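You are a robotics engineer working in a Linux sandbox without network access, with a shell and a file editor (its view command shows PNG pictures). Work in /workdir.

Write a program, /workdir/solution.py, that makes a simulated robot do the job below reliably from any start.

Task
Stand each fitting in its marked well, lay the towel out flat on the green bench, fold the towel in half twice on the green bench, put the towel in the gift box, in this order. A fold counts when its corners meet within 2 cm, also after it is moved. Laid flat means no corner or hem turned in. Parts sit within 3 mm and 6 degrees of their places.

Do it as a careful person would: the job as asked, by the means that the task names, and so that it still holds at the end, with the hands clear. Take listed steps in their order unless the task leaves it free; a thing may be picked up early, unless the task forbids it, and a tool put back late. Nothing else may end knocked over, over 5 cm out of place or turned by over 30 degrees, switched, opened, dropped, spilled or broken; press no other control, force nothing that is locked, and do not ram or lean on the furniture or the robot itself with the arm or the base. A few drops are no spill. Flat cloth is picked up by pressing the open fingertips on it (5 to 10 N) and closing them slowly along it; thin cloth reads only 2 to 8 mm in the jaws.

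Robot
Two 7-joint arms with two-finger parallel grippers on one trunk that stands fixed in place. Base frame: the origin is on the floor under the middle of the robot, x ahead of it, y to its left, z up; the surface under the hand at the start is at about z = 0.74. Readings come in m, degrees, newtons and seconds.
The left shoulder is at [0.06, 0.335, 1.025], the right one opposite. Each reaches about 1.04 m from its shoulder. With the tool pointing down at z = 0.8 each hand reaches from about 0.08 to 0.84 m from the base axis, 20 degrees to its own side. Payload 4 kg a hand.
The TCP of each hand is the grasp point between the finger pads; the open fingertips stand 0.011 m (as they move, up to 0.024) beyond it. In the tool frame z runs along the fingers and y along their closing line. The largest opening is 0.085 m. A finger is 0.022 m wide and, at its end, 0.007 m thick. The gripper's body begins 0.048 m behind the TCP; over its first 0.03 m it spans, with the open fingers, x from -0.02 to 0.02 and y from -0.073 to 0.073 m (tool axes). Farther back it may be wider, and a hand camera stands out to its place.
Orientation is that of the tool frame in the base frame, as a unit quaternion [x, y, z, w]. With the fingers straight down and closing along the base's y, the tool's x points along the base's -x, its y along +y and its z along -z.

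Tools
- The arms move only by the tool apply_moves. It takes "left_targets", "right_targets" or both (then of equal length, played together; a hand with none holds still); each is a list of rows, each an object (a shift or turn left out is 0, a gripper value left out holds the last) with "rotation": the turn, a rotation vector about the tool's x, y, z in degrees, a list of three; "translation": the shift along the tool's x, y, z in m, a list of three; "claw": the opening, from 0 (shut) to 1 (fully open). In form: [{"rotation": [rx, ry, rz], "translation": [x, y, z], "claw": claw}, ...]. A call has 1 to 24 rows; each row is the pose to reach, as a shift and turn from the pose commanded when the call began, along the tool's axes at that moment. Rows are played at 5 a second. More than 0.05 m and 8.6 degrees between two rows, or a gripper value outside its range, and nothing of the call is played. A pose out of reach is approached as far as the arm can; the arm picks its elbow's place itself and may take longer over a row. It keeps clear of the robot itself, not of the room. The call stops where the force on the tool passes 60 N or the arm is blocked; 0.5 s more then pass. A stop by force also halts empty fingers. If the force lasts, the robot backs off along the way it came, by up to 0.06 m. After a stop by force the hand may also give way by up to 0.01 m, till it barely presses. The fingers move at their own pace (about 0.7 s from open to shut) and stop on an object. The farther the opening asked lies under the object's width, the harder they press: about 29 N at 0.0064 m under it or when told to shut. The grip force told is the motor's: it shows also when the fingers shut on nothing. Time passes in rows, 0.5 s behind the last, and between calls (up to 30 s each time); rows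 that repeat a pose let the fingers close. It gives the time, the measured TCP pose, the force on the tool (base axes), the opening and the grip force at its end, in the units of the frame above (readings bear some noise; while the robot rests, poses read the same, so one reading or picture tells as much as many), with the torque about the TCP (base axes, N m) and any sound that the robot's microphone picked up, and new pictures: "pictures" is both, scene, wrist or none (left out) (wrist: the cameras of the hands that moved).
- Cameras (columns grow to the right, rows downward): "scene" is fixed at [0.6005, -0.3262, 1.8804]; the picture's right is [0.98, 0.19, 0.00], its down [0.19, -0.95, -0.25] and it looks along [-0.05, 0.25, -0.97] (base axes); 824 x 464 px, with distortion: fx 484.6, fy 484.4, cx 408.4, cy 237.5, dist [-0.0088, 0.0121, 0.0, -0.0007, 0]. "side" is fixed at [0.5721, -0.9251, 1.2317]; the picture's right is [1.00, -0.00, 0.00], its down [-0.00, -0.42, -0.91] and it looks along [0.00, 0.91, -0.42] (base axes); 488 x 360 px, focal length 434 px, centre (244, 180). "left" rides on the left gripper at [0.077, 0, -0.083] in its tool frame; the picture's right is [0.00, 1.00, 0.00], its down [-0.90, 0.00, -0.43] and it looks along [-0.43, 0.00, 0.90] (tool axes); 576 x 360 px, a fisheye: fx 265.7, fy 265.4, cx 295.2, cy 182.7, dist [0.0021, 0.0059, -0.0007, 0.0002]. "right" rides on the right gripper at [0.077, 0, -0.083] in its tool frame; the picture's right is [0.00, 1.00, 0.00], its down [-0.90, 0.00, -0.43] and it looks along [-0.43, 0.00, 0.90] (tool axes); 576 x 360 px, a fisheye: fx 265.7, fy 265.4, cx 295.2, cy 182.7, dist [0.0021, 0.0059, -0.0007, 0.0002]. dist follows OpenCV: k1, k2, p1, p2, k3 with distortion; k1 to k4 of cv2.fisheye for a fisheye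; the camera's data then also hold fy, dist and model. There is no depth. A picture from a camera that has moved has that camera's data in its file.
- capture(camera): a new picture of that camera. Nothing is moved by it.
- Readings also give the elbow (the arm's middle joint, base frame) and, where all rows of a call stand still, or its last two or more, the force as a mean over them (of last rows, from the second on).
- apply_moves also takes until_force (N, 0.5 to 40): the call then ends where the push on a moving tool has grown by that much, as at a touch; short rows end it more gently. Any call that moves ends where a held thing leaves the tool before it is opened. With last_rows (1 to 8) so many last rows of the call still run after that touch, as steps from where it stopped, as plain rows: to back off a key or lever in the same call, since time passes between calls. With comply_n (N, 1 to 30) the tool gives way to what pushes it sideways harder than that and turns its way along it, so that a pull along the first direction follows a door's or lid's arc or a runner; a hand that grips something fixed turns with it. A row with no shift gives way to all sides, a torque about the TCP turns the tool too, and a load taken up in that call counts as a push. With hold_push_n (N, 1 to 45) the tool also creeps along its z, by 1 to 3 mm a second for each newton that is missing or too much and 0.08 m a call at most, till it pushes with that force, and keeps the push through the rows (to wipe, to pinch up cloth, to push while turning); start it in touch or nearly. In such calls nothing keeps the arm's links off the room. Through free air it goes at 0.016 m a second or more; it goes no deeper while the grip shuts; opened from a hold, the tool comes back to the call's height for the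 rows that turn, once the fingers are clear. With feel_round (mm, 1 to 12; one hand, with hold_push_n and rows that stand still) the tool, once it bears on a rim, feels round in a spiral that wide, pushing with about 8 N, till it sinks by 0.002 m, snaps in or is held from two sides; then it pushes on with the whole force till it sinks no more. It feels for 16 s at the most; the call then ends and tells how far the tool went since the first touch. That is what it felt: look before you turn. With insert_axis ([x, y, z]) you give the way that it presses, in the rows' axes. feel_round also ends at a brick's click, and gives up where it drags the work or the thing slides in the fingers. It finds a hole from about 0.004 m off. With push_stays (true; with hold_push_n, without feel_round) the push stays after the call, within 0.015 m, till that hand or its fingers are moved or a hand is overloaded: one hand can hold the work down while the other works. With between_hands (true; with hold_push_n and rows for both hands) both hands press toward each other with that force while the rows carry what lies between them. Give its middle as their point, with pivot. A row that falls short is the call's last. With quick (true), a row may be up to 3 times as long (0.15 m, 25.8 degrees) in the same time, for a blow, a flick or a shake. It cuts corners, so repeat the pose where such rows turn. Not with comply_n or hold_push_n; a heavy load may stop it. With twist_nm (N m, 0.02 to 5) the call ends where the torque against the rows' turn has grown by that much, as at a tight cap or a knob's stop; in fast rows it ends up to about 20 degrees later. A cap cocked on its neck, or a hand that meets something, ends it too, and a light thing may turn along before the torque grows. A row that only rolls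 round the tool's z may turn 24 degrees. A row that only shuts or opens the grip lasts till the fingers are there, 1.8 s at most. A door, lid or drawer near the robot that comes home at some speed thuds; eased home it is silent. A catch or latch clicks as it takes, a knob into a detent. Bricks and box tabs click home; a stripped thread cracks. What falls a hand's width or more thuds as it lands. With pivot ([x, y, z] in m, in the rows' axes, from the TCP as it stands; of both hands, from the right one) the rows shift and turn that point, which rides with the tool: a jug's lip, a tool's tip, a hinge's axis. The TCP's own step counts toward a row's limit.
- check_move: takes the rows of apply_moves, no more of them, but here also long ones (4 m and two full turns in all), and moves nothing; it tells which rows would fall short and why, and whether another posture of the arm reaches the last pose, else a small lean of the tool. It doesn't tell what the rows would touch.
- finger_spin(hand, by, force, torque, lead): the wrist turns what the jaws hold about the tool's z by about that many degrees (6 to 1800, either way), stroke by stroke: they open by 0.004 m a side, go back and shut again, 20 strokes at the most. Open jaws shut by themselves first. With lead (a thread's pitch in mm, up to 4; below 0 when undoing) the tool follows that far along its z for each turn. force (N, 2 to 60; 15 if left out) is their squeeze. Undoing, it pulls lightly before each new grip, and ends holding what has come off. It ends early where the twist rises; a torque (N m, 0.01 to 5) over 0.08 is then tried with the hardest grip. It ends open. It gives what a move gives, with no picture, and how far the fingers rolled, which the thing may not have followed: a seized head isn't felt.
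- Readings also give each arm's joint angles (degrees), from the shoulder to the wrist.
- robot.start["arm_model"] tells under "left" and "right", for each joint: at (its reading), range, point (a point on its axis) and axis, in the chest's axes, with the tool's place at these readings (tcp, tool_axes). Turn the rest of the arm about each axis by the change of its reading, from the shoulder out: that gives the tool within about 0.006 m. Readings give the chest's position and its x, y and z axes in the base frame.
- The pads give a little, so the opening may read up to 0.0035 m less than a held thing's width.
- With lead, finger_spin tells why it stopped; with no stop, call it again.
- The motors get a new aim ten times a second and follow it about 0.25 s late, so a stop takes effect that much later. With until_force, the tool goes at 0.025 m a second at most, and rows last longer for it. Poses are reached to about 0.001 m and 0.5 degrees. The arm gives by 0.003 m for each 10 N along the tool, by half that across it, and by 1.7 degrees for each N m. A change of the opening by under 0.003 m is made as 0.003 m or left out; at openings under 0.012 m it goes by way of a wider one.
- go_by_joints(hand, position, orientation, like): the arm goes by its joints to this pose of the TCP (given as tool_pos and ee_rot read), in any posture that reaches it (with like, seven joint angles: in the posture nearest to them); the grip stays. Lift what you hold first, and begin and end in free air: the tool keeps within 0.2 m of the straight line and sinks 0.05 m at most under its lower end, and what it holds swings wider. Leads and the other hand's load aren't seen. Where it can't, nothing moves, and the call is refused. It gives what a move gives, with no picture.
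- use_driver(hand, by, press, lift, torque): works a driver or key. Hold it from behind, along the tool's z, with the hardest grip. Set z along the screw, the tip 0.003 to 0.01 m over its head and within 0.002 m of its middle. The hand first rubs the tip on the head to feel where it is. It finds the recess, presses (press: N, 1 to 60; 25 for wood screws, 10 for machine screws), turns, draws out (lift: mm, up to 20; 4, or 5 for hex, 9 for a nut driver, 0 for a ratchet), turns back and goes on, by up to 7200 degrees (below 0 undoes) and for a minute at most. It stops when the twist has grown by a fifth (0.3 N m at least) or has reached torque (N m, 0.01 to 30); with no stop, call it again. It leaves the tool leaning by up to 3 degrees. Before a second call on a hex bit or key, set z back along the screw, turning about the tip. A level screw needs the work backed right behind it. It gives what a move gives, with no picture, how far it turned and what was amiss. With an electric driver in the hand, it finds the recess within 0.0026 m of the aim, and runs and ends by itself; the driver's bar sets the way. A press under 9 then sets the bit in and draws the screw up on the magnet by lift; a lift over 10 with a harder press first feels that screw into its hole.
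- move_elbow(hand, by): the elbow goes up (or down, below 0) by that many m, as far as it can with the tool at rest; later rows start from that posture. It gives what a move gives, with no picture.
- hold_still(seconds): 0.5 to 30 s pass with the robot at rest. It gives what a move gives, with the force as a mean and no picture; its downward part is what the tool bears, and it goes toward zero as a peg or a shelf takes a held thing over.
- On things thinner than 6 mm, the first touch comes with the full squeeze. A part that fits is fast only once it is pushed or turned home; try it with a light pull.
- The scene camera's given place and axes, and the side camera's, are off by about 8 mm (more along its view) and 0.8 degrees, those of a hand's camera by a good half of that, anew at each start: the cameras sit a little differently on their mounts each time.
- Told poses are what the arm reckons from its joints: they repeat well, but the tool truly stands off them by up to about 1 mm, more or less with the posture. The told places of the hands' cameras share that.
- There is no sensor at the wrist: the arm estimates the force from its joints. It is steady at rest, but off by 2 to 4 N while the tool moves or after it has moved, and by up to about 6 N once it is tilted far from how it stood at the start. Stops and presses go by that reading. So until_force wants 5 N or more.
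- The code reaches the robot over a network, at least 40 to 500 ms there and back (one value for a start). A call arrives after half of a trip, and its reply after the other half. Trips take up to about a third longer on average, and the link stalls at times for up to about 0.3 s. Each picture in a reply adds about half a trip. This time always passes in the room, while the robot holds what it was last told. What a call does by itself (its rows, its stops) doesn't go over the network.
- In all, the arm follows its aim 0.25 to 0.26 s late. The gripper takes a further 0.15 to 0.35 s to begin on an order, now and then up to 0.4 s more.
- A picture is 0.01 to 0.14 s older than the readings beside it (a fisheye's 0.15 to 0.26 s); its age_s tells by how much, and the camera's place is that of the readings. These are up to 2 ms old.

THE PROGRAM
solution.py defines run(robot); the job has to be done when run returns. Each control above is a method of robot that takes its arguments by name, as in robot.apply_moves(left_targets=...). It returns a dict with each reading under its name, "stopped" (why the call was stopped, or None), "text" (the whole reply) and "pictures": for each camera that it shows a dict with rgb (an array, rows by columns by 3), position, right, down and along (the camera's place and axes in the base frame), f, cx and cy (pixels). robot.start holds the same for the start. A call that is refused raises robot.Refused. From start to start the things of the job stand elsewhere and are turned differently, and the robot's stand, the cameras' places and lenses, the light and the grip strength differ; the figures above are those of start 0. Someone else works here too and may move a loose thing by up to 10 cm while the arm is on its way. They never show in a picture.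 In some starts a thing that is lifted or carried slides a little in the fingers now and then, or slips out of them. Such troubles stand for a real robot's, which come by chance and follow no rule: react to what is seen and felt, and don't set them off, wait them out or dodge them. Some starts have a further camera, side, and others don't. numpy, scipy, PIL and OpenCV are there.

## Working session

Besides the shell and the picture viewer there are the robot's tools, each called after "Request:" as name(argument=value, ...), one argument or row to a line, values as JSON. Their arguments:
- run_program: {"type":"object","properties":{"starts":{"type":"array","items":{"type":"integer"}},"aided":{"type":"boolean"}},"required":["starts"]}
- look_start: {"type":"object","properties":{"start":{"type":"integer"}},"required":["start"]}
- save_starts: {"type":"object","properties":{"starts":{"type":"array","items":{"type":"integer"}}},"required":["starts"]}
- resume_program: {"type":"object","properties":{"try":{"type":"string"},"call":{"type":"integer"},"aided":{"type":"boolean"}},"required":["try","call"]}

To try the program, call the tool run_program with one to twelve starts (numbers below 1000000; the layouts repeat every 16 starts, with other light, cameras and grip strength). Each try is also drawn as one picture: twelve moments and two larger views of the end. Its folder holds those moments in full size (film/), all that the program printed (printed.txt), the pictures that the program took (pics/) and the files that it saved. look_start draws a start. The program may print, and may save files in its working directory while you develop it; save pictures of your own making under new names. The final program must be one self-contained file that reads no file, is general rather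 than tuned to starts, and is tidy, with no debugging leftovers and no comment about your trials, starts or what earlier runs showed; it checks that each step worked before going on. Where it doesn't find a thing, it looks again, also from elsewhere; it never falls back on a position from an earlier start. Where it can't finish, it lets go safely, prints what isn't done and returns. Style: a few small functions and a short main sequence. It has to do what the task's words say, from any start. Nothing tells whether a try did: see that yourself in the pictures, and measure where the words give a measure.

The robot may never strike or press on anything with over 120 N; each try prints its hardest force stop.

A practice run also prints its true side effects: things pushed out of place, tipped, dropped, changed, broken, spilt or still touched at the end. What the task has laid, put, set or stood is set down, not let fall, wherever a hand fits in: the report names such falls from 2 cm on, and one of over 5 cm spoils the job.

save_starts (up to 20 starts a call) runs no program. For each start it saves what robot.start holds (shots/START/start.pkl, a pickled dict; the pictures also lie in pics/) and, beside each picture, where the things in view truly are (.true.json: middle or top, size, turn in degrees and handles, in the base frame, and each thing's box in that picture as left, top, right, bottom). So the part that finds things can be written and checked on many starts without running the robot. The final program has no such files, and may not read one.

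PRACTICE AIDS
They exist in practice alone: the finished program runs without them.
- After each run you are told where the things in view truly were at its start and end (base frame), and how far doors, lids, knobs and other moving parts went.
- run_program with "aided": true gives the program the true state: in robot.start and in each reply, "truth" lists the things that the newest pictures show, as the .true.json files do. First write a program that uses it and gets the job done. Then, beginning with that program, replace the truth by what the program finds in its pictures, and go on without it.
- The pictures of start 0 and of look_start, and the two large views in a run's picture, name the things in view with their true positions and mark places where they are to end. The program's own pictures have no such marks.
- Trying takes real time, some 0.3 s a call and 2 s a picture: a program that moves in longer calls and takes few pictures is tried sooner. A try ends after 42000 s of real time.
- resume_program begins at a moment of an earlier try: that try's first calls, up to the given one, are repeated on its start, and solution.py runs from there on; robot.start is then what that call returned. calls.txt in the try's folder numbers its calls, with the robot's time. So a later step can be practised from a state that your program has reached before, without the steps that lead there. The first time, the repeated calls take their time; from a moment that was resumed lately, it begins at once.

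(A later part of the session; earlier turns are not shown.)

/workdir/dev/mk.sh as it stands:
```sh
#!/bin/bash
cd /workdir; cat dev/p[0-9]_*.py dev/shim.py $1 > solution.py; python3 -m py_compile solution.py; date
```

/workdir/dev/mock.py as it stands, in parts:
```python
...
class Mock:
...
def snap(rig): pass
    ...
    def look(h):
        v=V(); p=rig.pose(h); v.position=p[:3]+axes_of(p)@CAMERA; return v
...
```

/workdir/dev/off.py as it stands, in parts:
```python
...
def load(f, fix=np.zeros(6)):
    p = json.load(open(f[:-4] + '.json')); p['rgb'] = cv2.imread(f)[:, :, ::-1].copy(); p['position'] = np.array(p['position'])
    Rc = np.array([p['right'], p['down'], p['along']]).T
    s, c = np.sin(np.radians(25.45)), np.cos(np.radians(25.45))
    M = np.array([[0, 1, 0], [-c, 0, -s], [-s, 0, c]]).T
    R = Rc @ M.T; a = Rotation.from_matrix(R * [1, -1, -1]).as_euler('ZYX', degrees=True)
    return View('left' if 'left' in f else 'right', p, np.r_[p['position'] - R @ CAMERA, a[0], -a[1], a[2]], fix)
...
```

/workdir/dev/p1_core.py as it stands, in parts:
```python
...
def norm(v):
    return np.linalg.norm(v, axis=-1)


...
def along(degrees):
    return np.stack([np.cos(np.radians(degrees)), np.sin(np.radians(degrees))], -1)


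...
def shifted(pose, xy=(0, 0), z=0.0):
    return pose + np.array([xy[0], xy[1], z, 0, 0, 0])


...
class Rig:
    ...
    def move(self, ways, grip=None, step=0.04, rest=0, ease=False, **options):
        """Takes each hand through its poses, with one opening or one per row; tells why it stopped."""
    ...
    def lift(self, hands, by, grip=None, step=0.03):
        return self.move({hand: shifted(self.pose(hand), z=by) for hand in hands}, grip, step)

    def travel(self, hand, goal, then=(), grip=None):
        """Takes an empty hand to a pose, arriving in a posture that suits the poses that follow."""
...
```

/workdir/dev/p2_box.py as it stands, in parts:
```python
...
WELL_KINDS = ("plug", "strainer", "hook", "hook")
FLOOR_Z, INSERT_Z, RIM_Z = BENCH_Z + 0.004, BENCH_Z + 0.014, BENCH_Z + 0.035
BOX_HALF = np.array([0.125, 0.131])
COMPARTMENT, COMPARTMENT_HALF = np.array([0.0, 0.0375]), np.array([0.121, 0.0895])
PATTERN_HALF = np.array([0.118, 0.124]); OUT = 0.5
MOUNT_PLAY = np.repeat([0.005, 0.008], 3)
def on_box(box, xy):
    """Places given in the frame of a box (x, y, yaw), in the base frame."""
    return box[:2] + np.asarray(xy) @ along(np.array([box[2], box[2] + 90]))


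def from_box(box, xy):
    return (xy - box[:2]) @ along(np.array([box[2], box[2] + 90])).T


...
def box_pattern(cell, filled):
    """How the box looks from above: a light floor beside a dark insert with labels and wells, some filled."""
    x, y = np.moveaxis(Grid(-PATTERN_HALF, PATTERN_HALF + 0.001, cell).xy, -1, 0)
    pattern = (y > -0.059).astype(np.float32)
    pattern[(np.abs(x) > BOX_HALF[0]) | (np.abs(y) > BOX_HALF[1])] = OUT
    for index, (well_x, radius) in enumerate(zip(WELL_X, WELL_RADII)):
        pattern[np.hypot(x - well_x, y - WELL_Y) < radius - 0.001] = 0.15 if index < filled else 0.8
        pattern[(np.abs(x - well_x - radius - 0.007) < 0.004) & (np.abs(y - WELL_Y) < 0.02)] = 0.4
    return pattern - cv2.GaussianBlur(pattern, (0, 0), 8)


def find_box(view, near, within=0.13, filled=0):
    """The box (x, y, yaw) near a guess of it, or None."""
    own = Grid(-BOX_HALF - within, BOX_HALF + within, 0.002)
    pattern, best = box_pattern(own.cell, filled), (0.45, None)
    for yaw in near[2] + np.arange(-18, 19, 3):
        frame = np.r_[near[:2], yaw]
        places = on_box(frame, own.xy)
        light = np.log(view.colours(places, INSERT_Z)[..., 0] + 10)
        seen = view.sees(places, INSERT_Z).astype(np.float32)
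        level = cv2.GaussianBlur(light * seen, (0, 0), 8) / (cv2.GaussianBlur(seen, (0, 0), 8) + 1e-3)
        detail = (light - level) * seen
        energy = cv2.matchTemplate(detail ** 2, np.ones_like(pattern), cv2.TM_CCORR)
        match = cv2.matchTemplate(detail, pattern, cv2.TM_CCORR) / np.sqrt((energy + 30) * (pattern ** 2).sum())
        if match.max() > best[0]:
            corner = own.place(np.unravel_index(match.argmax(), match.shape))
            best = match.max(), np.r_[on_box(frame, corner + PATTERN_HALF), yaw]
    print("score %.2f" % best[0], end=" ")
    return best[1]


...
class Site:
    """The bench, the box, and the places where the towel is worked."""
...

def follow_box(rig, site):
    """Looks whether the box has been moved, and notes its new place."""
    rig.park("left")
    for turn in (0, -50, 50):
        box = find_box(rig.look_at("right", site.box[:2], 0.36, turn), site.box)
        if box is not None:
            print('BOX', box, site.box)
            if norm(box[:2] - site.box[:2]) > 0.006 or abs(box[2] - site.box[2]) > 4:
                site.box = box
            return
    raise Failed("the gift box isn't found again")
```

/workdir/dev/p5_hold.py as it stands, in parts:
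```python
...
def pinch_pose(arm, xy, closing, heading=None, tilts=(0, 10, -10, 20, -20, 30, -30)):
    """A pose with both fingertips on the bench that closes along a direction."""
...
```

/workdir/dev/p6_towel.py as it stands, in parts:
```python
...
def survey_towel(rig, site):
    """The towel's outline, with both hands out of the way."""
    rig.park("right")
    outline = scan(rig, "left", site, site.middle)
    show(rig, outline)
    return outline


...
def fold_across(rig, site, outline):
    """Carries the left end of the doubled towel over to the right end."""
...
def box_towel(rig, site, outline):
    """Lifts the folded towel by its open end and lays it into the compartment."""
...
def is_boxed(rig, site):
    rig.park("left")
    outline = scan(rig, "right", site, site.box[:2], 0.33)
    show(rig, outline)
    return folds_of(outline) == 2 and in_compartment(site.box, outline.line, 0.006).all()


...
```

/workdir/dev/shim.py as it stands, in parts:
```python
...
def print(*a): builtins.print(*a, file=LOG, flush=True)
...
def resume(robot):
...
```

```bash
cd /workdir/dev; cat p5_hold.py p6_towel.py
```

```text
# ---------------------------------------------------------------- handling the towel

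TOWEL = np.array([0.27, 0.4])
HANG_Z = 1.39
SKIM = np.array([(1.45, 1.1), (1.0, 0.94), (0.6, 0.74), (0.28, 0.42), (0.08, 0.14), (0, 0)])
HIGH = np.array([(1.0, 2.2), (1.0, 1.0), (0, 0)])
OVER_RIM = np.array([(1.35, 1.27), (0.81, 0.84), (0.16, 0.24), (0, 0)])


def holds(rig, hands):
    return all(0.0012 < rig.width(hand) < 0.04 for hand in hands)


def reaching(arm, xy, z, heading, tilt=0.0):
    """A pose for the fingertips at a place, the fingers leaning outward as much as the arm needs."""
    outward, scored = along(arm.azimuth(xy) - heading), []
    for lean in (0, 10, -10, 20, -20, 30, 40, 50, 60, 70):
        pose = pose_at(xy, z, heading, tilt + lean * outward[0], lean * outward[1])
        scored.append((min(arm.slack(arm.posture(pose), NOTHING), 0.06) - abs(lean) * 5e-4, pose))
    return max(scored, key=lambda entry: entry[0])[1]


def scan(rig, hand, site, centre, distance=0.42):
    """The towel's outline, from two pictures round a place and more of what these don't show."""
    outline = Outline([rig.look_at(hand, centre + (shift, 0), distance) for shift in (0.0, -0.3 * distance)], site.bench)
    for turn in (0, 30):
        if outline.hidden.any():
            spot = np.minimum(outline.line[outline.hidden][0], site.bench[1] - 0.12)
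            outline = Outline([*outline.views, rig.look_at(hand, spot, 0.35, turn)], site.bench)
    return outline


def pinch_pose(arm, xy, closing, heading=None, tilts=(0, 10, -10, 20, -20, 30, -30)):
    """A pose with both fingertips on the bench that closes along a direction."""
    wanted = arm.azimuth(xy) if heading is None else heading
    nearest = wanted + wrap(bearing(closing) + 90 - wanted, 180)
    headings = [nearest, nearest - np.sign(nearest - wanted) * 180][:1 + (heading is None)]
    ways = ([pose_at(xy, BENCH_Z + up, turn, tilt) for up in (0.11, 0.0)] for turn in headings for tilt in tilts)
    slack, way = arm.first_fit(ways, 0.03)
    if slack < 0:
        raise Mishap("the towel is out of reach")
    return way[1]


def pinch(rig, hand, pose, opening, drift, force=7, step=0.0):
    """Presses the open fingertips down and closes them along the cloth, the hand drifting meanwhile.

    At the edge of a stack the hand leans, so that the finger behind slides a step lower, on the bench.
    """
    def stance(tip, share=0.0, up=0.0):
        lean = np.sign(drift @ along(pose[3] + 90)) * step / max(opening * (1 - share) + 0.007, 0.042)
        return pose_at(tip[:2] + share * drift, tip[2] + up, *pose[3:5], np.degrees(lean))

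    aim = pose[:3] + axes_of(pose)[:, 2] * FINGERTIP
    rig.travel(hand, stance(aim, up=0.11), [stance(aim)], opening)
    rig.move({hand: stance(aim, up=0.035)}, opening, step=0.025, rest=1)
    rig.move({hand: stance(aim, up=-0.012)}, step=0.005, until_force=6)
    touch, shares = rig.tip(hand), np.r_[0, 0, np.linspace(0, 1, 9)]
    rig.move({hand: [stance(touch, share) for share in shares]}, opening * (1 - np.r_[shares[1:], 1]), hold_push_n=force)
    if rig.width(hand) > 0.03:
        rig.stay([hand], 0.0, hold_push_n=force)
    rig.move({hand: pose_at(rig.tip(hand), rig.tip(hand)[2] + 0.008, *pose[3:5])})
    if not holds(rig, [hand]):
        raise Mishap("the pinch took no cloth")


def carry(rig, ways, step=0.04, rest=0):
    rig.make_room(ways)
    if rig.move(ways, step=step, rest=rest, ease=True) or not holds(rig, ways):
        raise Mishap("the towel left a hand")


def release(rig, hands, opening=0.04):
    rig.stay(hands, opening)
    rig.lift(hands, 0.09)


def unpinch(rig, hand, opening, drift, force=6):
    """Sets a pleat down and spreads it out again with the fingertips."""
    rig.move({hand: shifted(rig.pose(hand), z=-0.03)}, step=0.004, until_force=5)
    touch = rig.pose(hand)
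    shares = np.linspace(0, 1, 9)[1:]
    rig.move({hand: [shifted(touch, share * np.array(drift)) for share in np.r_[0, shares]]},
             np.r_[0.006 + (opening - 0.006) * shares, opening], hold_push_n=force)
    rig.lift([hand], 0.06)


def hang(rig, site, hand):
    """Lifts the towel with one hand till it hangs free."""
    arm, tip = rig.arms[hand], rig.tip(hand)
    start = np.r_[np.minimum(tip[:2], arm.walls - 0.19), max(tip[2], 1.05), rig.pose(hand)[3]]
    end = np.r_[site.hanging, HANG_Z, arm.azimuth(site.hanging)]
    stations = np.linspace(start, end, 4) if tip[2] < 1.05 else [end]
    carry(rig, {hand: [reaching(arm, station[:2], *station[2:]) for station in stations]})


def facing(arm, place, back=0.0, aside=0.0, tilt=75):
    """A pose with the fingers nearly level, for taking cloth that hangs at a place."""
    heading = arm.azimuth(place) + (45 if arm.side < 0 else -33)
    xy = place[:2] - back * along(heading) - aside * arm.side * along(heading + 90)
    return pose_at(xy, place[2], heading, tilt, point=(0, 0, 0.008))


def find_lowest(rig, hand, guess):
    """The lowest tip of the hanging towel from two sides, or None."""
    rays, under = [], rig.tip(OTHER[hand])[:2]
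    for aside, up in ((-0.045, 0.0), (0.045, 0.03)):
        rig.move({hand: facing(rig.arms[hand], guess + (0, 0, up), 0.12, aside)})
        rays.append(hanging_tips(rig.look(hand), guess[:2]))
    met = [meeting(pair) for pair in itertools.product(*rays)]
    print('LOWEST', [(p.round(3).tolist(), round(m * 1000)) for p, m in met])
    met = [(place[2] + 5 * miss, place) for place, miss in met if miss < 0.008 and norm(place[:2] - under) < 0.16]
    return min(met, key=lambda entry: entry[0])[1] if met else None


def take_lowest(rig, hand):
    """Takes the lowest tip of the towel that hangs from the other hand; gives the span between the hands."""
    arm, upper = rig.arms[hand], OTHER[hand]
    guess = np.r_[rig.tip(upper)[:2], 1.0]
    rig.travel(hand, facing(arm, guess, 0.12, -0.045), grip=OPEN)
    for attempt in range(6):
        tip = find_lowest(rig, hand, guess)
        if tip is None or tip[2] > 1.08:
            if rig.tip(upper)[2] > 1.2:
                carry(rig, {upper: shifted(rig.pose(upper), z=-0.08)})
            continue
        settled, guess = norm(tip - guess) < 0.02 or attempt > 3, np.r_[tip[:2], max(tip[2], 0.88)]
        if settled:
            rig.move({hand: [facing(arm, guess + (0, 0, 0.022), back) for back in (0.07, 0)]}, step=0.02, rest=1)
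            snap(rig)
            rig.stay([hand], 0.0)
            if holds(rig, [hand]):
                return norm(rig.tip(upper) - rig.tip(hand))
            rig.move({hand: facing(arm, guess, 0.12)}, OPEN)
    raise Mishap("the hanging corner wasn't caught")


def half_level(rig, lower, span):
    """Where the fingertips go to turn the cloth between an upper and a lower hand half way to level."""
    middle, slope = (rig.tip("left") + rig.tip("right")) / 2, 35 if lower == "right" else -35
    return {hand: middle + arm.side * span / 2 * np.r_[0, along(slope)] for hand, arm in rig.arms.items()}


def hand_over(rig, site, lower, span):
    """Brings both hands to one height, and lets the towel hang from the one that was the lower."""
    upper, places = OTHER[lower], half_level(rig, lower, 0.9 * span)
    level = {hand: np.r_[site.hanging + (0, arm.side * min(0.4 * span, 0.1)), 1.27] for hand, arm in rig.arms.items()}
    carry(rig, {hand: [facing(arm, place[hand], tilt=65) for place in (places, level)] for hand, arm in rig.arms.items()})
    snap(rig)
    rig.stay([upper], OPEN)
    retreat = {upper: [facing(rig.arms[upper], level[upper] - (0, 0, down), 0.1) for down in (0.03, 0.15)]}
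    rig.make_room(retreat)
    rig.move(retreat)
    hang(rig, site, lower)


def lay(rig, ends, way, drop, headings, tilt=0.0, low=0.012, path=SKIM):
    """Lifts the towel till it hangs by a drop, and draws it out one way as the hands come down to their ends."""
    top = BENCH_Z + max(drop + 0.05, drop * path[0, 1])

    def poses(hand):
        arm, here, heading = rig.arms[hand], rig.tip(hand), rig.pose(hand)[3]
        start = ends[hand] - drop * path[0, 0] * way
        shift = start - here[:2]
        middle = here[:2] + shift / 2
        if len(ends) > 1:
            apart = here[:2] - rig.tip(OTHER[hand])[:2] + ends[hand] - ends[OTHER[hand]]
            middle += unit(apart) * (norm(ends["left"] - ends["right"]) / 2 - norm(apart) / 4)
        there = [(np.minimum(here[:2], arm.walls - 0.14), top, heading)] if min(rig.tip(held)[2] for held in ends) < 0.85 else []
        there += [(middle, (max(here[2], top) + top) / 2, (heading + headings[hand]) / 2), (start, top, headings[hand])]
        down = [(ends[hand] - drop * short * way, BENCH_Z + max(drop * up, low), headings[hand]) for short, up in path]
        return [[reaching(arm, *station, tilt) for station in leg] for leg in (there, down)]

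    ways = {hand: poses(hand) for hand in ends}
    carry(rig, {hand: ways[hand][0] for hand in ends}, rest=2)
    snap(rig)
    carry(rig, {hand: ways[hand][1] for hand in ends}, step=0.03)
    snap(rig)


def lay_between(rig, end, way, drop, span=None, headings=None, line=90, **options):
    """Lays the towel toward a bearing with both hands, the line from right to left turned to another."""
    apart = (rig.tip("left") - rig.tip("right"))[:2]
    half = (span or norm(apart)) / 2 * along(line)
    headings = {**{hand: rig.pose(hand)[3] + wrap(line - bearing(apart)) for hand in HANDS}, **(headings or {})}
    lay(rig, {"left": end + half, "right": end - half}, along(way), drop, headings, **options)


# ---------------------------------------------------------------- laying flat, folding, boxing

def survey_towel(rig, site):
    """The towel's outline, with both hands out of the way."""
    rig.park("right")
    outline = scan(rig, "left", site, site.middle)
    show(rig, outline)
    return outline


def has_size(outline, size, under, over):
    """Whether an outline is a full rectangle of about some size."""
    if outline.area < 0.9 * size.prod():
        return False
    found = outline.rectangle()[2]
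    return (found > size - under).all() and (found < size + over).all() and abs(outline.area / found.prod() - 1) < 0.05


def is_flat(outline):
    return has_size(outline, TOWEL, (0.012, 0.022), 0.012) and sum(corner.clean for corner in outline.corners()) == 4


def pinch_tip(rig, hand, outline, tip):
    """Takes a narrow tip of the towel by closing across it."""
    inward = unit(outline.grid.xy[outline.mask & (norm(outline.grid.xy - tip) < 0.06)].mean(0) - tip)
    pose = pinch_pose(rig.arms[hand], tip + 0.028 * inward, along(bearing(inward) + 90))
    print('TIP', tip, inward, pose)
    pinch(rig, hand, pose, 0.07, 0.005 * inward)


def pinch_corner(rig, hand, corner, toward):
    """Takes a corner by a pleat across the edge that leads toward a place."""
    held, other = sorted(corner.edges, key=lambda edge: edge @ (corner.point - toward))
    pose = pinch_pose(rig.arms[hand], corner.point + 0.025 * held + 0.016 * other, held, 0)
    print('CORNER', hand, corner.point, held, other, pose)
    pinch(rig, hand, pose, 0.034, 0.015 * held)


def open_edge(outline, laid):
    """The corners, by hand, of a long edge with no cloth over it, rather not one laid lately; or None."""
    found = []
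    for corner, partner in itertools.permutations(outline.corners(), 2):
        line = partner.point - corner.point
        if corner.clean and 0.33 < norm(line) < 0.425 and abs(line[1]) > 0.24 and (corner.edges @ unit(line)).max() > 0.87:
            shown = outline.hem(corner.point, partner.point)
            repeats = sum(abs(corner.point[0] + line[0] / 2 - x) < 0.1 for x in laid[-2:])
            again = bool(laid) and abs(corner.point[0] + line[0] / 2 - laid[-1]) < 0.1
            print('EDGE?', corner.point, partner.point, round(partner.angle), partner.clean, 'hem %.2f' % shown, repeats, again)
            if shown > 0.55:
                found.append((min(shown, 0.9) + 0.15 * partner.clean - 0.1 * again * repeats, line[1] > 0, (corner, partner)))
    if not found:
        return None
    _, leftward, pair = max(found, key=lambda entry: entry[0])
    return dict(zip(HANDS, pair[::-1] if leftward else pair))


def spread_by_edge(rig, site, outline, corners):
    """Lifts the towel by the corners of a long edge and draws it out; gives where along x that edge ends."""
    square = [hand for hand, corner in corners.items() if corner.clean or 70 < corner.angle < 115]
    for hand, corner in corners.items():
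        if hand in square:
            pinch_corner(rig, hand, corner, corners[OTHER[hand]].point)
        else:
            pinch_tip(rig, hand, outline, corner.point)
    left, right = (corner.point for corner in corners.values())
    away = cross(left - right, outline.middle - right) > 0
    span = norm(rig.tip("left") - rig.tip("right"))
    if len(square) == 2:
        span = min(span + 0.025, TOWEL[1] - 0.082)
    print('EDGE', away, norm(rig.tip("left") - rig.tip("right")), span)
    end = site.middle + (0.15 if away else -0.135, 0)
    lay_between(rig, end, 0 if away else 180, 0.25, span)
    for hand, arm in rig.arms.items():
        if hand in square:
            unpinch(rig, hand, 0.04, (0, 0.02 * arm.side))
        else:
            release(rig, [hand])
    return end[0]


def spread_heap(rig, site, outline, attempt):
    """Hangs the towel from hand to hand till two opposite corners are held, and lays it down by them."""
    tips = sorted(outline.corners(), key=lambda c: c.angle / 3000 - norm(c.point - outline.middle) - 0.1 * c.clean)
    tips = [corner.point for corner in tips[:2]] + [outline.line[norm(outline.line - outline.middle).argmax()]]
    pinch_tip(rig, "left", outline, tips[attempt % len(tips)])
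    hang(rig, site, "left")
    span = 0
    for turn, lower in enumerate(("right", "left") * 2):
        before, span = span, take_lowest(rig, lower) - 0.005
        print('SPAN', span)
        if span > 0.405 or span > 0.34 and before > 0.27 or turn == 3:
            break
        hand_over(rig, site, lower, span)
    places = half_level(rig, lower, span)
    carry(rig, {hand: reaching(arm, places[hand][:2], places[hand][2], arm.azimuth(places[hand]))
                for hand, arm in rig.arms.items()})
    lay_between(rig, site.middle + (0.13, -0.01), 0, 0.23, min(span, 0.385), {"left": -WH, "right": WH}, low=0.025)
    release(rig, HANDS)


def fetch_towel(rig, site):
    """Brings the towel back to the free part of the bench from wherever it lies."""
    rig.park("left")
    for spot in (site.box[:2], site.hanging, site.box[:2] + (0.25, 0)):
        outline = scan(rig, "right", site, spot)
        free = in_compartment(site.box, outline.grid.xy, -0.045) | ~in_box(site.box, outline.grid.xy, 0.045)
        depth = ndimage.distance_transform_edt(outline.mask) * outline.grid.cell * free
        if depth.max() > 0.01:
            place = outline.grid.place(np.unravel_index(depth.argmax(), depth.shape))
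            pinch(rig, "right", pinch_pose(rig.arms["right"], place, along(90)), 0.07, np.zeros(2), 10)
            lay(rig, {"right": site.middle - (0.06, 0.05)}, along(180), 0.2, {"right": 45}, low=0.03, path=HIGH)
            release(rig, ["right"], 0.06)
            return
    raise Mishap("the towel isn't in sight")


def recover(rig, site):
    """Sets down what the hands still hold, and opens them."""
    for hand in HANDS:
        if not holds(rig, [hand]):
            rig.stay([hand], OPEN)
            rig.lift([hand], max(0.9 - rig.tip(hand)[2], 0.0))
            rig.park(hand)
    held = [hand for hand in HANDS if holds(rig, [hand])]
    if held and max(rig.tip(hand)[2] for hand in held) > 0.8:
        span = norm(rig.tip("left") - rig.tip("right")) if len(held) > 1 else 0.0
        for z in (1.2, BENCH_Z + 0.04):
            rig.move({hand: reaching(rig.arms[hand], site.middle + (0, rig.arms[hand].side * span / 2), z,
                                     rig.arms[hand].azimuth(site.middle)) for hand in held})
    if held:
        release(rig, held)


def lay_flat(rig, site):
    """Spreads the towel till it lies flat; gives its outline."""
    laid, fresh = [], False
    for attempt in range(24):
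        try:
            outline = survey_towel(rig, site)
            if is_flat(outline):
                return outline
            if rig.reply['clock'] > CUT: break
            if outline.area < 0.01 or in_box(site.box, outline.line, -0.01).any():
                fetch_towel(rig, site)
                continue
            promising = outline.area > (0.38 if fresh else 0.72) * TOWEL.prod() and len(laid) < 6
            corners, fresh = promising and open_edge(outline, laid), False
            if corners:
                laid.append(np.inf)
                laid[-1] = spread_by_edge(rig, site, outline, corners)
            else:
                laid = []
                spread_heap(rig, site, outline, attempt // 2)
                fresh = True
        except Mishap as e:
            print('MISHAP', e); snap(rig)
            recover(rig, site)
    raise Failed("the towel isn't flat")


def fold_lengthwise(rig, site, outline):
    """Lifts the towel by both ends of its long middle line and lays it down doubled."""
    centre, (across, length), _ = outline.rectangle()
    corners = np.array([corner.point for corner in outline.corners() if corner.clean])
    for hand, arm in rig.arms.items():
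        outward = length * np.sign(length[1]) * arm.side
        end = corners[(corners - centre) @ outward > 0].mean(0) + 0.004 * across * np.sign(across[0])
        pinch(rig, hand, pinch_pose(arm, end - 0.022 * outward, along(bearing(across) + SKEW), -90), 0.04, 0.004 * outward)
    span = norm(rig.tip("left") - rig.tip("right")) + 0.003
    lay_between(rig, site.middle - (0.06, 0), 180, 0.135, span)
    release(rig, HANDS, 0.03)


def pinch_end(rig, hand, outline, side, opening, step):
    """Takes all layers of the folded towel at its left or right end; gives the way out of that end."""
    centre, (_, length), size = outline.rectangle()
    outward = length * np.sign(length[1]) * side
    place = centre + (size[1] / 2 - opening / 2 + 0.008) * outward
    pinch(rig, hand, pinch_pose(rig.arms[hand], place, outward, 0), opening, -0.45 * opening * outward, 11, step)
    return outward


def fold_across(rig, site, outline):
    """Carries the left end of the doubled towel over to the right end."""
    outward = pinch_end(rig, "left", outline, 1, 0.06, 0.007)
    start = rig.pose("left")
    way = (2 * (outline.rectangle()[0] - rig.tip("left")[:2]) @ outward + 0.011) * outward
    snap(rig)
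    arc = ((0.05, 0.03), (0.5, 0.125), (0.85, 0.065), (1, 0.016))
    carry(rig, {"left": [shifted(start, share * way, up) for share, up in arc]}, 0.02)
    snap(rig)
    rig.stay(["left"], 0.04)
    end = rig.pose("left")
    rig.move({"left": [shifted(end, -0.06 * outward, 0.003), shifted(end, -0.07 * outward, 0.08)]}, step=0.012)


def box_towel(rig, site, outline):
    """Lifts the folded towel by its open end and lays it into the compartment."""
    follow_box(rig, site)
    pinch_end(rig, "right", outline, -1, 0.08, 0.013)
    snap(rig)
    way = along(site.box[2] + 180)
    end = on_box(site.box, COMPARTMENT - (0.035, 0))
    lay(rig, {"right": end}, way, 0.15, {"right": site.box[2] - 90}, low=0.022, path=OVER_RIM)
    rig.move({"right": [shifted(rig.pose("right"), 0.025 * share * way) for share in (0.3, 0.6, 1, 1)]}, [0.035, 0.05, 0.065])
    snap(rig)
    rig.lift(["right"], 0.09)


def folds_of(outline):
    """How often the towel is neatly folded, by its outline; None if it isn't."""
    if is_flat(outline):
        return 0
    for folds, size in enumerate((TOWEL / (2, 1), TOWEL / 2), 1):
        if has_size(outline, size, (0.01, 0.015), SLOP):
            return folds
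    return None


def is_boxed(rig, site):
    rig.park("left")
    outline = scan(rig, "right", site, site.box[:2], 0.33)
    show(rig, outline)
    return folds_of(outline) == 2 and in_compartment(site.box, outline.line, 0.006).all()


def fold_and_box(rig, site, outline):
    """Folds the flat towel twice and puts it in the box; tells whether all of that worked."""
    folds = 0
    for _ in range(8):
        try:
            (fold_lengthwise, fold_across, box_towel)[folds](rig, site, outline)
            if folds == 2:
                return is_boxed(rig, site)
        except Mishap as e:
            print('MISHAP', e); snap(rig)
            recover(rig, site)
        outline = survey_towel(rig, site); snap(rig)
        if folds_of(outline) not in (folds, folds + 1):
            return False
        folds = folds_of(outline)
        save_state(rig, 'fold%d' % folds, bench=site.bench, box=site.box)
    return False
```

```bash
cd /workdir/dev; cat ed.py; python3 - <<'E'
from ed import *
E
python3 - <<'E'
import re
p='/workdir/dev/p2_box.py'; s=open(p).read()
s=s.replace("PATTERN_HALF = np.array([0.118, 0.124]); OUT = 0.5","PATTERN_HALF = np.array([0.118, 0.124])")
s=s.replace("    pattern[(np.abs(x) > BOX_HALF[0]) | (np.abs(y) > BOX_HALF[1])] = OUT\n","")
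s=s.replace('    print("score %.2f" % best[0], end=" ")\n','    print("score %.2f" % best[0])\n')
s=s.replace("box_pattern(own.cell, filled), (0.45, None)","box_pattern(own.cell, filled), (0.38, None)")
s=s.replace("def follow_box(rig, site):","def follow_box(rig, site, filled):")
s=s.replace("0.36, turn), site.box)","0.36, turn), site.box, filled=filled)")
open(p,'w').write(s)
p='/workdir/dev/p3_fit.py'; s=open(p).read()
s=s.replace("    follow_box(rig, site)\n","    follow_box(rig, site, index)\n")
open(p,'w').write(s)
p='/workdir/dev/p6_towel.py'; s=open(p).read()
s=s.replace("    follow_box(rig, site)\n","    follow_box(rig, site, len(WELL_KINDS))\n")
open(p,'w').write(s)
E
grep -n follow_box p*.py; ls ../runs; cat lg.sh sm.sh; ls ../runs/012*; grep -n " T \|STROKED\|FOLDED\|RELAYED" ../runs/012*/log.txt | cut -c1-200
```

```text
def sub(f,a,b):
    f='/workdir/dev/'+f; s=open(f).read(); assert a in s,(f,a); open(f,'w').write(s.replace(a,b))
def cut(f,a,b,new):
    f='/workdir/dev/'+f; s=open(f).read(); i=s.index(a); j=s.index(b,i) if b else len(s); open(f,'w').write(s[:i]+new+s[j:])
p2_box.py:161:def follow_box(rig, site, filled):
p3_fit.py:241:    follow_box(rig, site, index)
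p6_towel.py:201:    follow_box(rig, site, len(WELL_KINDS))
002_start0
003_start14
003_start2
003_start5
003_start7
004_start10
004_start14
004_start2
004_start7
005_start0
005_start1
005_start2
005_start3
005_start4
005_start5
005_start6
005_start7
006_start0
006_start10
006_start11
006_start4
006_start6
006_start9
007_start0
007_start1
007_start10
007_start12
007_start13
007_start2
007_start3
007_start4
007_start5
007_start6
007_start7
007_start9
008_start0
008_start1
008_start11
008_start13
008_start14
008_start15
008_start2
008_start3
008_start4
008_start5
008_start7
008_start8
009_start1
010_start7
011_start0
011_start10
011_start11
011_start12
011_start13
011_start2
011_start3
011_start4
011_start5
011_start6
011_start7
011_start9
012_start2
#!/bin/bash
# usage: lg.sh dir [from-pattern]
awk -v p="${2:-STATE fit}" 'f{print} index($0,p){f=1}' $1/log.txt | grep -v 'travel<\|set_posture\|look<\|snap' | sed 's/array//g; s/np.float64//g; s/(right hand)//; s/(left hand)//; s/ 0\./ ./g; s/-0\./-./g' | cut -c1-${3:-170}
#!/bin/bash
for d in "$@"; do echo -n "== ${d##*start}: "; grep -E 'MISHAP|SPAN|OUTLINE|STATE|TIP|CORNER|REFUSED|held thing left' $d/log.txt | awk '{ if ($1=="OUTLINE") printf "%s ", substr($3,2,3); else if ($1=="SPAN") printf "S%.2f ", $2; else if ($1=="MISHAP") printf "[%s] ", substr($0,8); else if ($1=="STATE") printf "<%s %s> ", $2,$3; else if (index($0,"held thing")) printf "{slip %s %s} ",$1,$3; else printf "%s ", substr($1,1,1)} END {print ""}'; done
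calls.txt
film
film.png
log.pkl
log.txt
pics
printed.txt
solution.py
v
3:      T [[.539 .368 .748] [.533 .369 .743] [.531 -.016 .745] [.544 -.02 .749]] 0.53 0.759
12:      T [[.539 .368 .748] [.533 .369 .743] [.532 -.015 .745] [.545 -.018 .752]] 0.52 0.759
15:      T [[.538 .366 .748] [.532 .367 .743] [.531 -.027 .744] [.543 -.031 .75]] 0.52 0.759
17:      T [[.538 .366 .748] [.532 .366 .743] [.529 -.028 .745] [.542 -.033 .749]] 0.52 0.759
19:STROKED
31:      T [[.523 .355 .768] [.513 .352 .748] [.53 -.019 .745] [.542 -.023 .749]] 0.49 0.774
33:      T [[.523 .347 .773] [.512 .35 .758] [.53 -.019 .745] [.542 -.023 .749]] 0.49 0.779
37:      T [[.531 .051 .785] [.524 .052 .775] [.53 -.021 .745] [.543 -.026 .749]] 0.27 0.799
39:      T [[.531 .044 .779] [.523 .047 .77] [.53 -.023 .745] [.543 -.027 .749]] 0.27 0.793
43:      T [[.538 .003 .79] [.531 .01 .786] [.53 -.023 .745] [.543 -.027 .749]] 0.27 0.8
45:      T [[.534 -.032 .759] [.531 -.012 .769] [.53 -.023 .743] [.543 -.027 .748]] 0.28 0.786
46:FOLDED
59:      T [[.534 -.032 .759] [.531 -.011 .769] [.53 -.023 .743] [.543 -.027 .749]] 0.27 0.786
61:      T [[.538 -.026 .758] [.535 -.006 .768] [.535 -.018 .743] [.547 -.022 .749]] 0.22 0.784
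63:      T [[.538 -.028 .758] [.535 -.008 .768] [.534 -.019 .743] [.547 -.023 .749]] 0.21 0.794
67:      T [[.52 -.075 .796] [.521 -.078 .819] [.516 -.061 .794] [.529 -.067 .793]] 0.09 0.976
69:      T [[.52 -.075 .796] [.521 -.077 .819] [.517 -.061 .794] [.53 -.066 .793]] 0.09 0.976
71:      T [[.519 -.066 .795] [.521 -.07 .818] [.515 -.05 .793] [.529 -.054 .792]] 0.09 0.976
73:      T [[.525 .014 .755] [.524 .033 .769] [.521 .035 .743] [.534 .018 .747]] 0.22 0.8
77:      T [[.525 .019 .755] [.524 .038 .768] [.522 .04 .743] [.535 .022 .746]] 0.26 0.78
81:RELAYED 1 0.018
92:      T [[.525 .019 .755] [.524 .039 .769] [.522 .04 .743] [.535 .023 .747]] 0.27 0.78
94:      T [[.513 .041 .771] [.523 .078 .802] [.503 .049 .747] [.51 .037 .744]] 0.23 0.805
96:      T [[.513 .052 .788] [.522 .102 .807] [.503 .053 .758] [.508 .041 .763]] 0.22 0.811
98:      T [[.513 .052 .788] [.522 .101 .808] [.503 .053 .758] [.508 .041 .763]] 0.22 0.811
100:      T [[.512 .052 .788] [.522 .101 .808] [.503 .053 .758] [.508 .041 .763]] 0.22 0.811
102:      T [[.518 .205 .963] [.517 .251 .987] [.507 .204 .933] [.515 .192 .937]] 0.08 0.987
104:      T [[.518 .205 .963] [.518 .25 .987] [.508 .204 .932] [.514 .192 .937]] 0.09 0.987
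106:      T [[.518 .205 .963] [.518 .251 .987] [.507 .204 .933] [.514 .192 .938]] 0.09 0.987
108:      T [[.522 .007 .812] [.525 .054 .831] [.508 .002 .788] [.515 -.01 .791]] 0.21 0.833
111:      T [[.522 .007 .812] [.525 .054 .831] [.508 .003 .788] [.515 -.01 .791]] 0.21 0.833
113:      T [[.53 -.041 .755] [.53 -.022 .768] [.529 -.028 .743] [.54 -.04 .746]] 0.26 0.78
117:RELAYED -1 0.04
```

```bash
cd /workdir/dev; cat > e10.py <<'E'
CUT, SKEW, SLOP, WH = 9e9, 0, 0.03, 90
def corners_in_box(rig, site, tag):
    rig.robot.capture(camera='scene')
    t = {x['name']: x for x in rig.robot.truth}
    c = np.array(t['towel']['own_corners']); own = from_box(site.box, c[:, :2]) - COMPARTMENT + COMPARTMENT_HALF
    order = np.argsort(c[:, 2])
    d = norm(own[:, None] - own)
    print('CORNERS', tag, (np.c_[own, c[:, 2] - FLOOR_Z][order] * 1000).round().astype(int).tolist(), 'max %.0f' % (d.max() * 1000), '3d %.0f' % (norm(c[:, None] - c).max() * 1000), [(k, v.get('middle') or v.get('top')) for k, v in t.items() if 'box' in k])
    return own
def push(rig, site, spot, by, closing=90, opening=0.07):
    pose = pinch_pose(rig.arms['right'], on_box(site.box, COMPARTMENT - COMPARTMENT_HALF + spot), along(site.box[2] + closing), 0)
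    rig.travel('right', shifted(pose, z=0.08), [pose], opening)
    rig.move({'right': shifted(pose, z=0.04)}, opening, rest=1)
    rig.move({'right': pose}, step=0.004, until_force=5)
    rig.move({'right': shifted(rig.pose('right'), on_box(site.box, by) - site.box[:2])}, step=0.004, rest=1)
    corners_in_box(rig, site, 'pressed'); snap(rig)
    rig.lift(['right'], 0.08, step=0.015)
    rig.look('right')
def run(robot):
    spy, rig, bench, box, name = resume(robot); site = Site(bench, box)
    try:
        o = survey_towel(rig, site)
        fold_across(rig, site, o); print('FOLDED')
        o = survey_towel(rig, site); corners_in_box(rig, site, 'fold')
        box_towel(rig, site, o)
        c = corners_in_box(rig, site, 'boxed'); rig.look('right')
        push(rig, site, (c[:, 0].min() + 0.085, c[:, 1].mean() + 0.06), (-c[:, 0].min() - 0.012, 0))
        c = corners_in_box(rig, site, 'push1')
        push(rig, site, (0.085, c[:, 1].mean() + 0.06), (-0.012, 0))
        c = corners_in_box(rig, site, 'push2')
        push(rig, site, (0.06, c[:, 1].min() + 0.06), (0, -c[:, 1].min() - 0.008), opening=0.03)
        c = corners_in_box(rig, site, 'side')
        push(rig, site, (0.04, c[:, 1].min() + 0.035), (-0.012, 0), opening=0.0)
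        c = corners_in_box(rig, site, 'stroke')
        print(is_boxed(rig, site)); snap(rig)
    except (Failed, Mishap) as e:
        builtins.print('FAILED', e); print('FAILED', e)
    finally:
        pickle.dump(spy.log, open('log.pkl', 'wb'))
E
./mk.sh dev/e10.py; cat mock.py; cat /tmp/t9.py; python3 - <<'E'
import json,glob
f=sorted(glob.glob('/workdir/shots/2/pics/*scene.true.json'))[0]
d=json.load(open(f)); print(str(d)[:2500])
E
```

```text
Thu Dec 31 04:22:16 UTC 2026
exec(open('/workdir/dev/off.py').read())
VERB="V" in sys.argv
class Mock:
    class Refused(Exception): pass
    def __init__(s,cx,cy,st=0):
        s.start=pickle.load(open(f'/workdir/shots/{st}/start.pkl','rb')); s.arms={h:Arm(s.start,h) for h in HANDS}
        s.q={h:np.radians(s.start[h+'_joint angles']) for h in HANDS}; s.w={h:OPEN for h in HANDS}; s.t=0; s.worst=(9,''); s.n=0
        s.bench=np.array([[cx-.3,cy-.465],[cx+.3,cy+.465]]); s.box=np.array([cx-.14,cy-.215,0])
        for a in s.arms.values(): a.walls=s.bench[1]
    def reply(s):
        r={'stopped':None,'pictures':{}}
        for h in HANDS:
            p,R,_,_=s.arms[h].forward(s.q[h]); r[h+'_tool_pos']=p; r[h+'_ee_rot']=Rotation.from_matrix(R).as_quat(); r[h+'_width']=max(s.w[h],.008); r[h+'_joint angles']=np.degrees(s.q[h])
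        return r
    def who(s):
        fr=sys._getframe(2); w=[]
        while fr: w.append(fr.f_code.co_name); fr=fr.f_back
        return '<'.join([x for x in w if x not in('move','stay','carry','<module>')][:2])
    def apply_moves(s,**kw):
        hs=[h for h in HANDS if h+'_targets' in kw]; o={h:s.arms[h].forward(s.q[h])[:2] for h in hs}; least=9; jump=0
        for i in range(len(kw[hs[0]+'_targets'])):
            for h in hs:
                r=kw[h+'_targets'][i]; p=o[h][0]+o[h][1]@r['translation']; R=o[h][1]@Rotation.from_rotvec(r['rotation'],degrees=True).as_matrix()
                if 'until_force' in kw: p[2]=max(p[2],.765)
                a=Rotation.from_matrix(R*[1,-1,-1]).as_euler('ZYX',degrees=True)*[1,-1,1]
                q=s.arms[h].solve(s.q[h],np.r_[p,a]); assert q is not None
                jump=max(jump,np.abs(q-s.q[h]).max()); s.q[h]=q; s.w[h]=r.get('claw',s.w[h]/OPEN)*OPEN
            least=min(least,*[s.arms[h].slack(s.q[h],s.arms[OTHER[h]].balls(s.q[OTHER[h]])) for h in hs]); s.t+=.2
        s.t+=.6; s.worst=min(s.worst,(least,s.who()))
        if VERB or least<0.01 or jump>.6: builtins.print('   ',s.who(),'%.3f jump%.0f'%(least,np.degrees(jump)),*[(h[0],np.degrees(s.q[h]).round().astype(int).tolist()) for h in hs])
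        return s.reply()
    def move_elbow(s,hand,by):
        a=s.arms[hand]; p,R,_,_=a.forward(s.q[hand]); pose=np.r_[p,Rotation.from_matrix(R*[1,-1,-1]).as_euler('ZYX',degrees=True)*[1,-1,1]]
        for e in np.linspace(s.q[hand][2],0,6):
            q=a.solve(s.q[hand],pose,e)
            if q is not None: s.q[hand]=q
        s.t+=2; return s.reply()
    def go_by_joints(s,hand,like,**kw):
        d=np.abs(np.radians(like)-s.q[hand]).max(); s.q[hand]=np.radians(like); s.t+=2+2*d
        if VERB: builtins.print('    JOINTS',hand,np.round(like))
        return s.reply()
import builtins
def snap(rig): pass
def mockrig(cx,cy):
    m=Mock(cx,cy); rig=Rig(m); rig.note(m.reply())
    for a in rig.arms.values(): a.walls=m.bench[1]
    rig.move({"left": pose_at((0.5, 0.22), 1.05, 0, 25), "right": pose_at((0.5, -0.18), 1.05, 0, 25)}, OPEN)
    for h in HANDS: rig.park(h)
    class V: pass
    def look(h):
        v=V(); p=rig.pose(h); v.position=p[:3]+axes_of(p)@CAMERA; return v
    rig.look=look
    return m,rig,Site(m.bench,m.box)
BENCHES=[(.485,.02),(.485,.12),(.56,.07),(.635,.02),(.635,.12)]
__name__='x'
exec(open('/tmp/t8.py').read())
CUT=1e9; SKEW=12
Fake.middle=property(lambda s:s.grid.xy[s.mask].mean(0)); Fake.seam=lambda s,*a:1
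follow_box=lambda rig,site:(rig.park('left'),rig.look_at('right',site.box[:2],.36))
for cx,cy in [BENCHES[int(k)] for k in sys.argv[1]]:
    m,rig,site=mockrig(cx,cy); builtins.print(cx,cy); B=m.bench
    if 'h' in sys.argv[2]:
      for Ls in ([.15,.3,.36,.43],[.25,.43],[.43]):
        st={'k':0,'up':'left'}
        def hanging_tips(v,u):
            up='left' if rig.tip('left')[2]>rig.tip('right')[2] else 'right'
            if up!=st['up']: st['k']+=1; st['up']=up
            return [(v.position,rig.tip(up)+(.01,-.02,-Ls[st['k']]-.02))]
        NEXT=lambda:Fake(rect(site.middle+(.05,0),.15,.15,20),B)
        stage('heap%s'%Ls,lambda:spread_heap(rig,site,survey_towel(rig,site),0))
    if 'e' in sys.argv[2]:
      for sg in (1,-1):
        g=site.middle+(.13,-.01); NEXT=lambda:Fake([g+(0,-.23*sg),g+(0,.23*sg),g+(-.21,.085*sg)][::sg],B)
        stage('W',lambda:(lambda o:spread_by_edge(rig,site,o,open_edge(o,.5)))(survey_towel(rig,site)))
      for ang in (-15,15):
        NEXT=lambda:Fake(rect(site.middle,.27,.4,ang),B)
        stage('edge',lambda:(lambda o:spread_by_edge(rig,site,o,open_edge(o,.5+ang*.01)))(survey_towel(rig,site)))
    if 'f' in sys.argv[2]:
      NEXT=lambda:Fake(rect(site.middle,.27,.4,5),B)
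      stage('fold1',lambda:fold_lengthwise(rig,site,survey_towel(rig,site)))
      NEXT=lambda:Fake(rect(site.middle,.135,.4,3),B)
      stage('fold2',lambda:fold_across(rig,site,survey_towel(rig,site)))
      NEXT=lambda:Fake(rect(site.middle-(0,.1),.135,.2,5),B)
      stage('box',lambda:(lambda o:(box_towel(rig,site,o),rig.park('left'),scan(rig,'right',site,site.box[:2],.33),rig.park('right')))(survey_towel(rig,site)))
      NEXT=lambda:Fake(rect(site.box[:2]+(0,.04),.2,.135,5),B)
      stage('fetch',lambda:(survey_towel(rig,site),fetch_towel(rig,site)))
    if 'u' in sys.argv[2]:
      rig.park('left')
      for p,w in ((np.array((cx+.2,cy-.05)),20),(np.array((cx+.2,cy-.3)),180),(np.array((cx+.05,cy-.38)),-100),(np.array((cx+.05,cy)),130)):
        stage('upright',lambda:set_upright(rig,'right','plug',p,w))
        for i in (0,3):
            h,ps=plan_carry(rig,site,'plug',p,wells_of(site.box)[i]); builtins.print('     ',h,'%.3f'%rig.arms[h].rehearse(ps)[0],ps[-1][3:5].round(),len(ps))
{'time_s': 0.0, 'things': [{'name': 'bath plug', 'centre': [0.523, -0.317, 0.757], 'size': [0.038, 0.038, 0.034], 'yaw': 5.0, 'tilt': 0, 'foot_top_z': [0.74, 0.774], 'box': [309, 114, 323, 129]}, {'name': 'drain strainer', 'centre': [0.533, -0.138, 0.758], 'size': [0.044, 0.044, 0.036], 'yaw': -120.0, 'tilt': 0, 'foot_top_z': [0.74, 0.776], 'box': [319, 173, 335, 190]}, {'name': 'suction hook', 'centre': [0.539, -0.009, 0.759], 'size': [0.035, 0.035, 0.038], 'yaw': 90.0, 'tilt': 0, 'foot_top_z': [0.74, 0.778], 'box': [329, 221, 342, 234]}, {'name': 'suction hook', 'centre': [0.602, -0.302, 0.759], 'size': [0.035, 0.035, 0.038], 'yaw': 143.0, 'tilt': 0, 'foot_top_z': [0.74, 0.778], 'box': [282, 124, 295, 140]}, {'name': 'towel', 'centre': [0.356, 0.125, 0.768], 'corners': [[0.264, 0.103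, 0.75], [0.461, 0.036, 0.743], [0.458, 0.067, 0.751], [0.28, 0.21, 0.771]], 'top_z': 0.818, 'own_corners': [[0.334, 0.23, 0.743], [0.366, 0.154, 0.743], [0.461, 0.036, 0.743], [0.37, 0.212, 0.75]], 'lies_open': 0.19, 'box': [385, 233, 457, 296]}, {'name': 'green bench', 'top': [0.485, 0.02, 0.74], 'size': [0.93, 0.6], 'yaw': -90.0}, {'name': 'gift box', 'top': [0.345, -0.158, 0.744], 'size': [0.179, 0.242], 'yaw': -90.0}, {'name': 'gift box', 'centre': [0.345, -0.195, 0.757], 'size': [0.262, 0.25, 0.035], 'yaw': -90.0, 'tilt': 0, 'foot_top_z': [0.74, 0.775], 'box': [333, 89, 447, 185]}]}
```

```bash
cd /workdir/dev; sed -i "s/\[(k, v.get('middle') or v.get('top')) for k, v in t.items() if 'box' in k\]/[(v.get('centre') or v.get('top'), v['yaw']) for k, v in t.items() if 'box' in k]/" e10.py; ./mk.sh dev/e10.py; cat /tmp/t8.py; cat off.py; grep -n "STATE" ../runs/011_start2/log.txt; head -3 ../runs/012_start2/log.txt; sed -n '274,280p' ../runs/012_start2/calls.txt
```

```text
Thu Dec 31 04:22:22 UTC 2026
exec(open('/workdir/dev/mock.py').read())
def print(*a): pass
def show(*a): pass
class Fake(Outline):
    def __init__(s,pts,bench):
        s.grid=Grid(bench[0]-.02,bench[1],.0015); m=np.zeros(s.grid.xy.shape[:2],np.uint8)
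        cv2.fillPoly(m,[np.round((np.array(pts)-s.grid.low)/s.grid.cell).astype(np.int32)[:,::-1]],1); s.mask=m>0; s.area=s.mask.sum()*s.grid.cell**2; s.bare=np.ones_like(s.mask); s.line=s.trace()
def rect(c,a,b,ang=0): return c+np.array([[-a,-b],[a,-b],[a,b],[-a,b]])/2@along(np.array([ang,ang+90]))
import traceback
_scan=scan
def scan(rig,hand,site,centre,distance=.42):
    for sh in (0,-.3*distance): rig.look_at(hand,centre+(sh,0),distance)
    return NEXT()
def stage(name,f):
    m.worst=(9,''); t=m.t
    try: f()
    except Mishap as e: builtins.print('  MISHAP',name,e,[f.name for f in traceback.extract_tb(e.__traceback__)][2:]); recover(rig,site)
    builtins.print('  ',name,'t %.0f'%(m.t-t),'%.3f %s'%m.worst)
if __name__=='__main__':
  for cx,cy in BENCHES:
    m,rig,site=mockrig(cx,cy); builtins.print(cx,cy); B=m.bench
    for L in (.17,.27,.36,.46):
        hanging_tips=lambda v,u: [(v.position,rig.tip('left')+(.01,-.02,-L-.02))]
        def NEXT():
            g=rig.tip('right')[:2]; return Fake([g,g+(0,.45),g+.37*along(124)],B)
        stage('heap%.2f'%L,lambda:(survey_towel(rig,site),spread_heap(rig,site,Fake(rect(site.middle+(.05,0),.15,.15,20),B),0)))
    for ang in (-15,15):
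        NEXT=lambda:Fake(rect(site.middle,.27,.4,ang)+np.array([[0,1],[0,0],[0,0],[0,-1]])*ang*.0007,B)
        stage('edge',lambda:spread_by_edge(rig,site,*long_edge(survey_towel(rig,site))))
    NEXT=lambda:Fake(rect(site.middle,.27,.4,5),B)
    stage('fold1',lambda:fold_lengthwise(rig,site,survey_towel(rig,site)))
    NEXT=lambda:Fake(rect(site.middle+(.06,-.11),.4,.135,3),B)
    stage('fold2',lambda:fold_across(rig,site,survey_towel(rig,site)))
    NEXT=lambda:Fake(rect(site.middle-(.02,.11),.2,.135,5),B)
    stage('box',lambda:(lambda o:(box_towel(rig,site,o),rig.park('left'),scan(rig,'right',site,site.box[:2],.33),rig.park('right')))(survey_towel(rig,site)))
import json, glob, pickle, sys, os, time
for f in sorted(glob.glob('/workdir/dev/p[0-9]_*.py')): exec(compile(open(f).read(), f, 'exec'))
np.set_printoptions(precision=4, suppress=True, linewidth=200)
def load(f, fix=np.zeros(6)):
    p = json.load(open(f[:-4] + '.json')); p['rgb'] = cv2.imread(f)[:, :, ::-1].copy(); p['position'] = np.array(p['position'])
    Rc = np.array([p['right'], p['down'], p['along']]).T
    s, c = np.sin(np.radians(25.45)), np.cos(np.radians(25.45))
    M = np.array([[0, 1, 0], [-c, 0, -s], [-s, 0, c]]).T
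    R = Rc @ M.T; a = Rotation.from_matrix(R * [1, -1, -1]).as_euler('ZYX', degrees=True)
    return View('left' if 'left' in f else 'right', p, np.r_[p['position'] - R @ CAMERA, a[0], -a[1], a[2]], fix)
def truth(st):
    T = {}
    for c in ('scene', 'left', 'right', 'side'):
        try: ts = json.load(open(f'/workdir/shots/{st%16}/pics/000_{c}.true.json'))['things']
        except FileNotFoundError: continue
        for t in ts:
            k = t['name'] + ('_top' if 'top' in t else ''); p = tuple(t.get('centre', t.get('top'))[:2])
            if p not in T.setdefault(k, []): T[k].append(p)
    return {k: np.array(v) for k, v in T.items()}
def up(img): return np.ascontiguousarray(np.clip(img, 0, 255).astype(np.uint8)[::-1, ::-1, ::-1])
139:STATE fit 127
373:STATE flat 251
414:STATE fold1 276
444:STATE fold2 296
RESUME /workdir/runs/011_start2/fold1.pkl 0.018000000000000682 528.7 526.9
278 530s(3) travel<look_at L 0.4148 0.1963 1.0516 h-22 t25 r0 w85.2 F-2,-0,1  
      T [[.539 .368 .748] [.533 .369 .743] [.531 -.016 .745] [.544 -.02 .749]] 0.53 0.759
274 526.9 s apply_moves
275 527.4 s capture
276 527.5 s capture
277 528.7 s hold_still
278 529.9 s apply_moves
279 530.7 s apply_moves
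280 531.9 s apply_moves
```

Request:
resume_program(
  try="011_start2",
  call=276,
  aided=true,
)

```text
start 2: the program ran to its end; ended at 643 s after 93 calls; force stops 0; side effects: none; picture: runs/013_start2/film.png
truly, at the start (base frame, m): bath plug middle [0.523, -0.317, 0.757], turned 5.0 degrees; drain strainer middle [0.533, -0.138, 0.758], turned -120.0 degrees; suction hook middle [0.539, -0.009, 0.759], turned 90.0 degrees; suction hook middle [0.602, -0.302, 0.759], turned 143.0 degrees; towel middle [0.356, 0.125, 0.768], its own corners [[0.334, 0.23, 0.743], [0.366, 0.154, 0.743], [0.461, 0.036, 0.743], [0.37, 0.212, 0.75]], 19% lying open; green bench top [0.485, 0.02, 0.74], turned -90.0 degrees; gift box top [0.345, -0.158, 0.744], turned -90.0 degrees; gift box middle [0.345, -0.195, 0.757], turned -90.0 degrees
truly, at the end (base frame, m): bath plug middle [0.247, -0.29, 0.761], turned 137.0 degrees; drain strainer middle [0.307, -0.289, 0.762], turned -76.0 degrees; suction hook middle [0.368, -0.289, 0.763], turned 106.0 degrees; suction hook middle [0.425, -0.288, 0.763], turned 117.0 degrees; towel middle [0.305, -0.183, 0.757], its own corners [[0.221, -0.239, 0.756], [0.226, -0.248, 0.793], [0.225, -0.232, 0.747], [0.22, -0.236, 0.748]], 23% lying open; green bench top [0.485, 0.02, 0.74], turned -90.0 degrees; gift box top [0.34, -0.158, 0.744], turned -90.0 degrees; gift box middle [0.34, -0.195, 0.757], turned -90.0 degrees
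```

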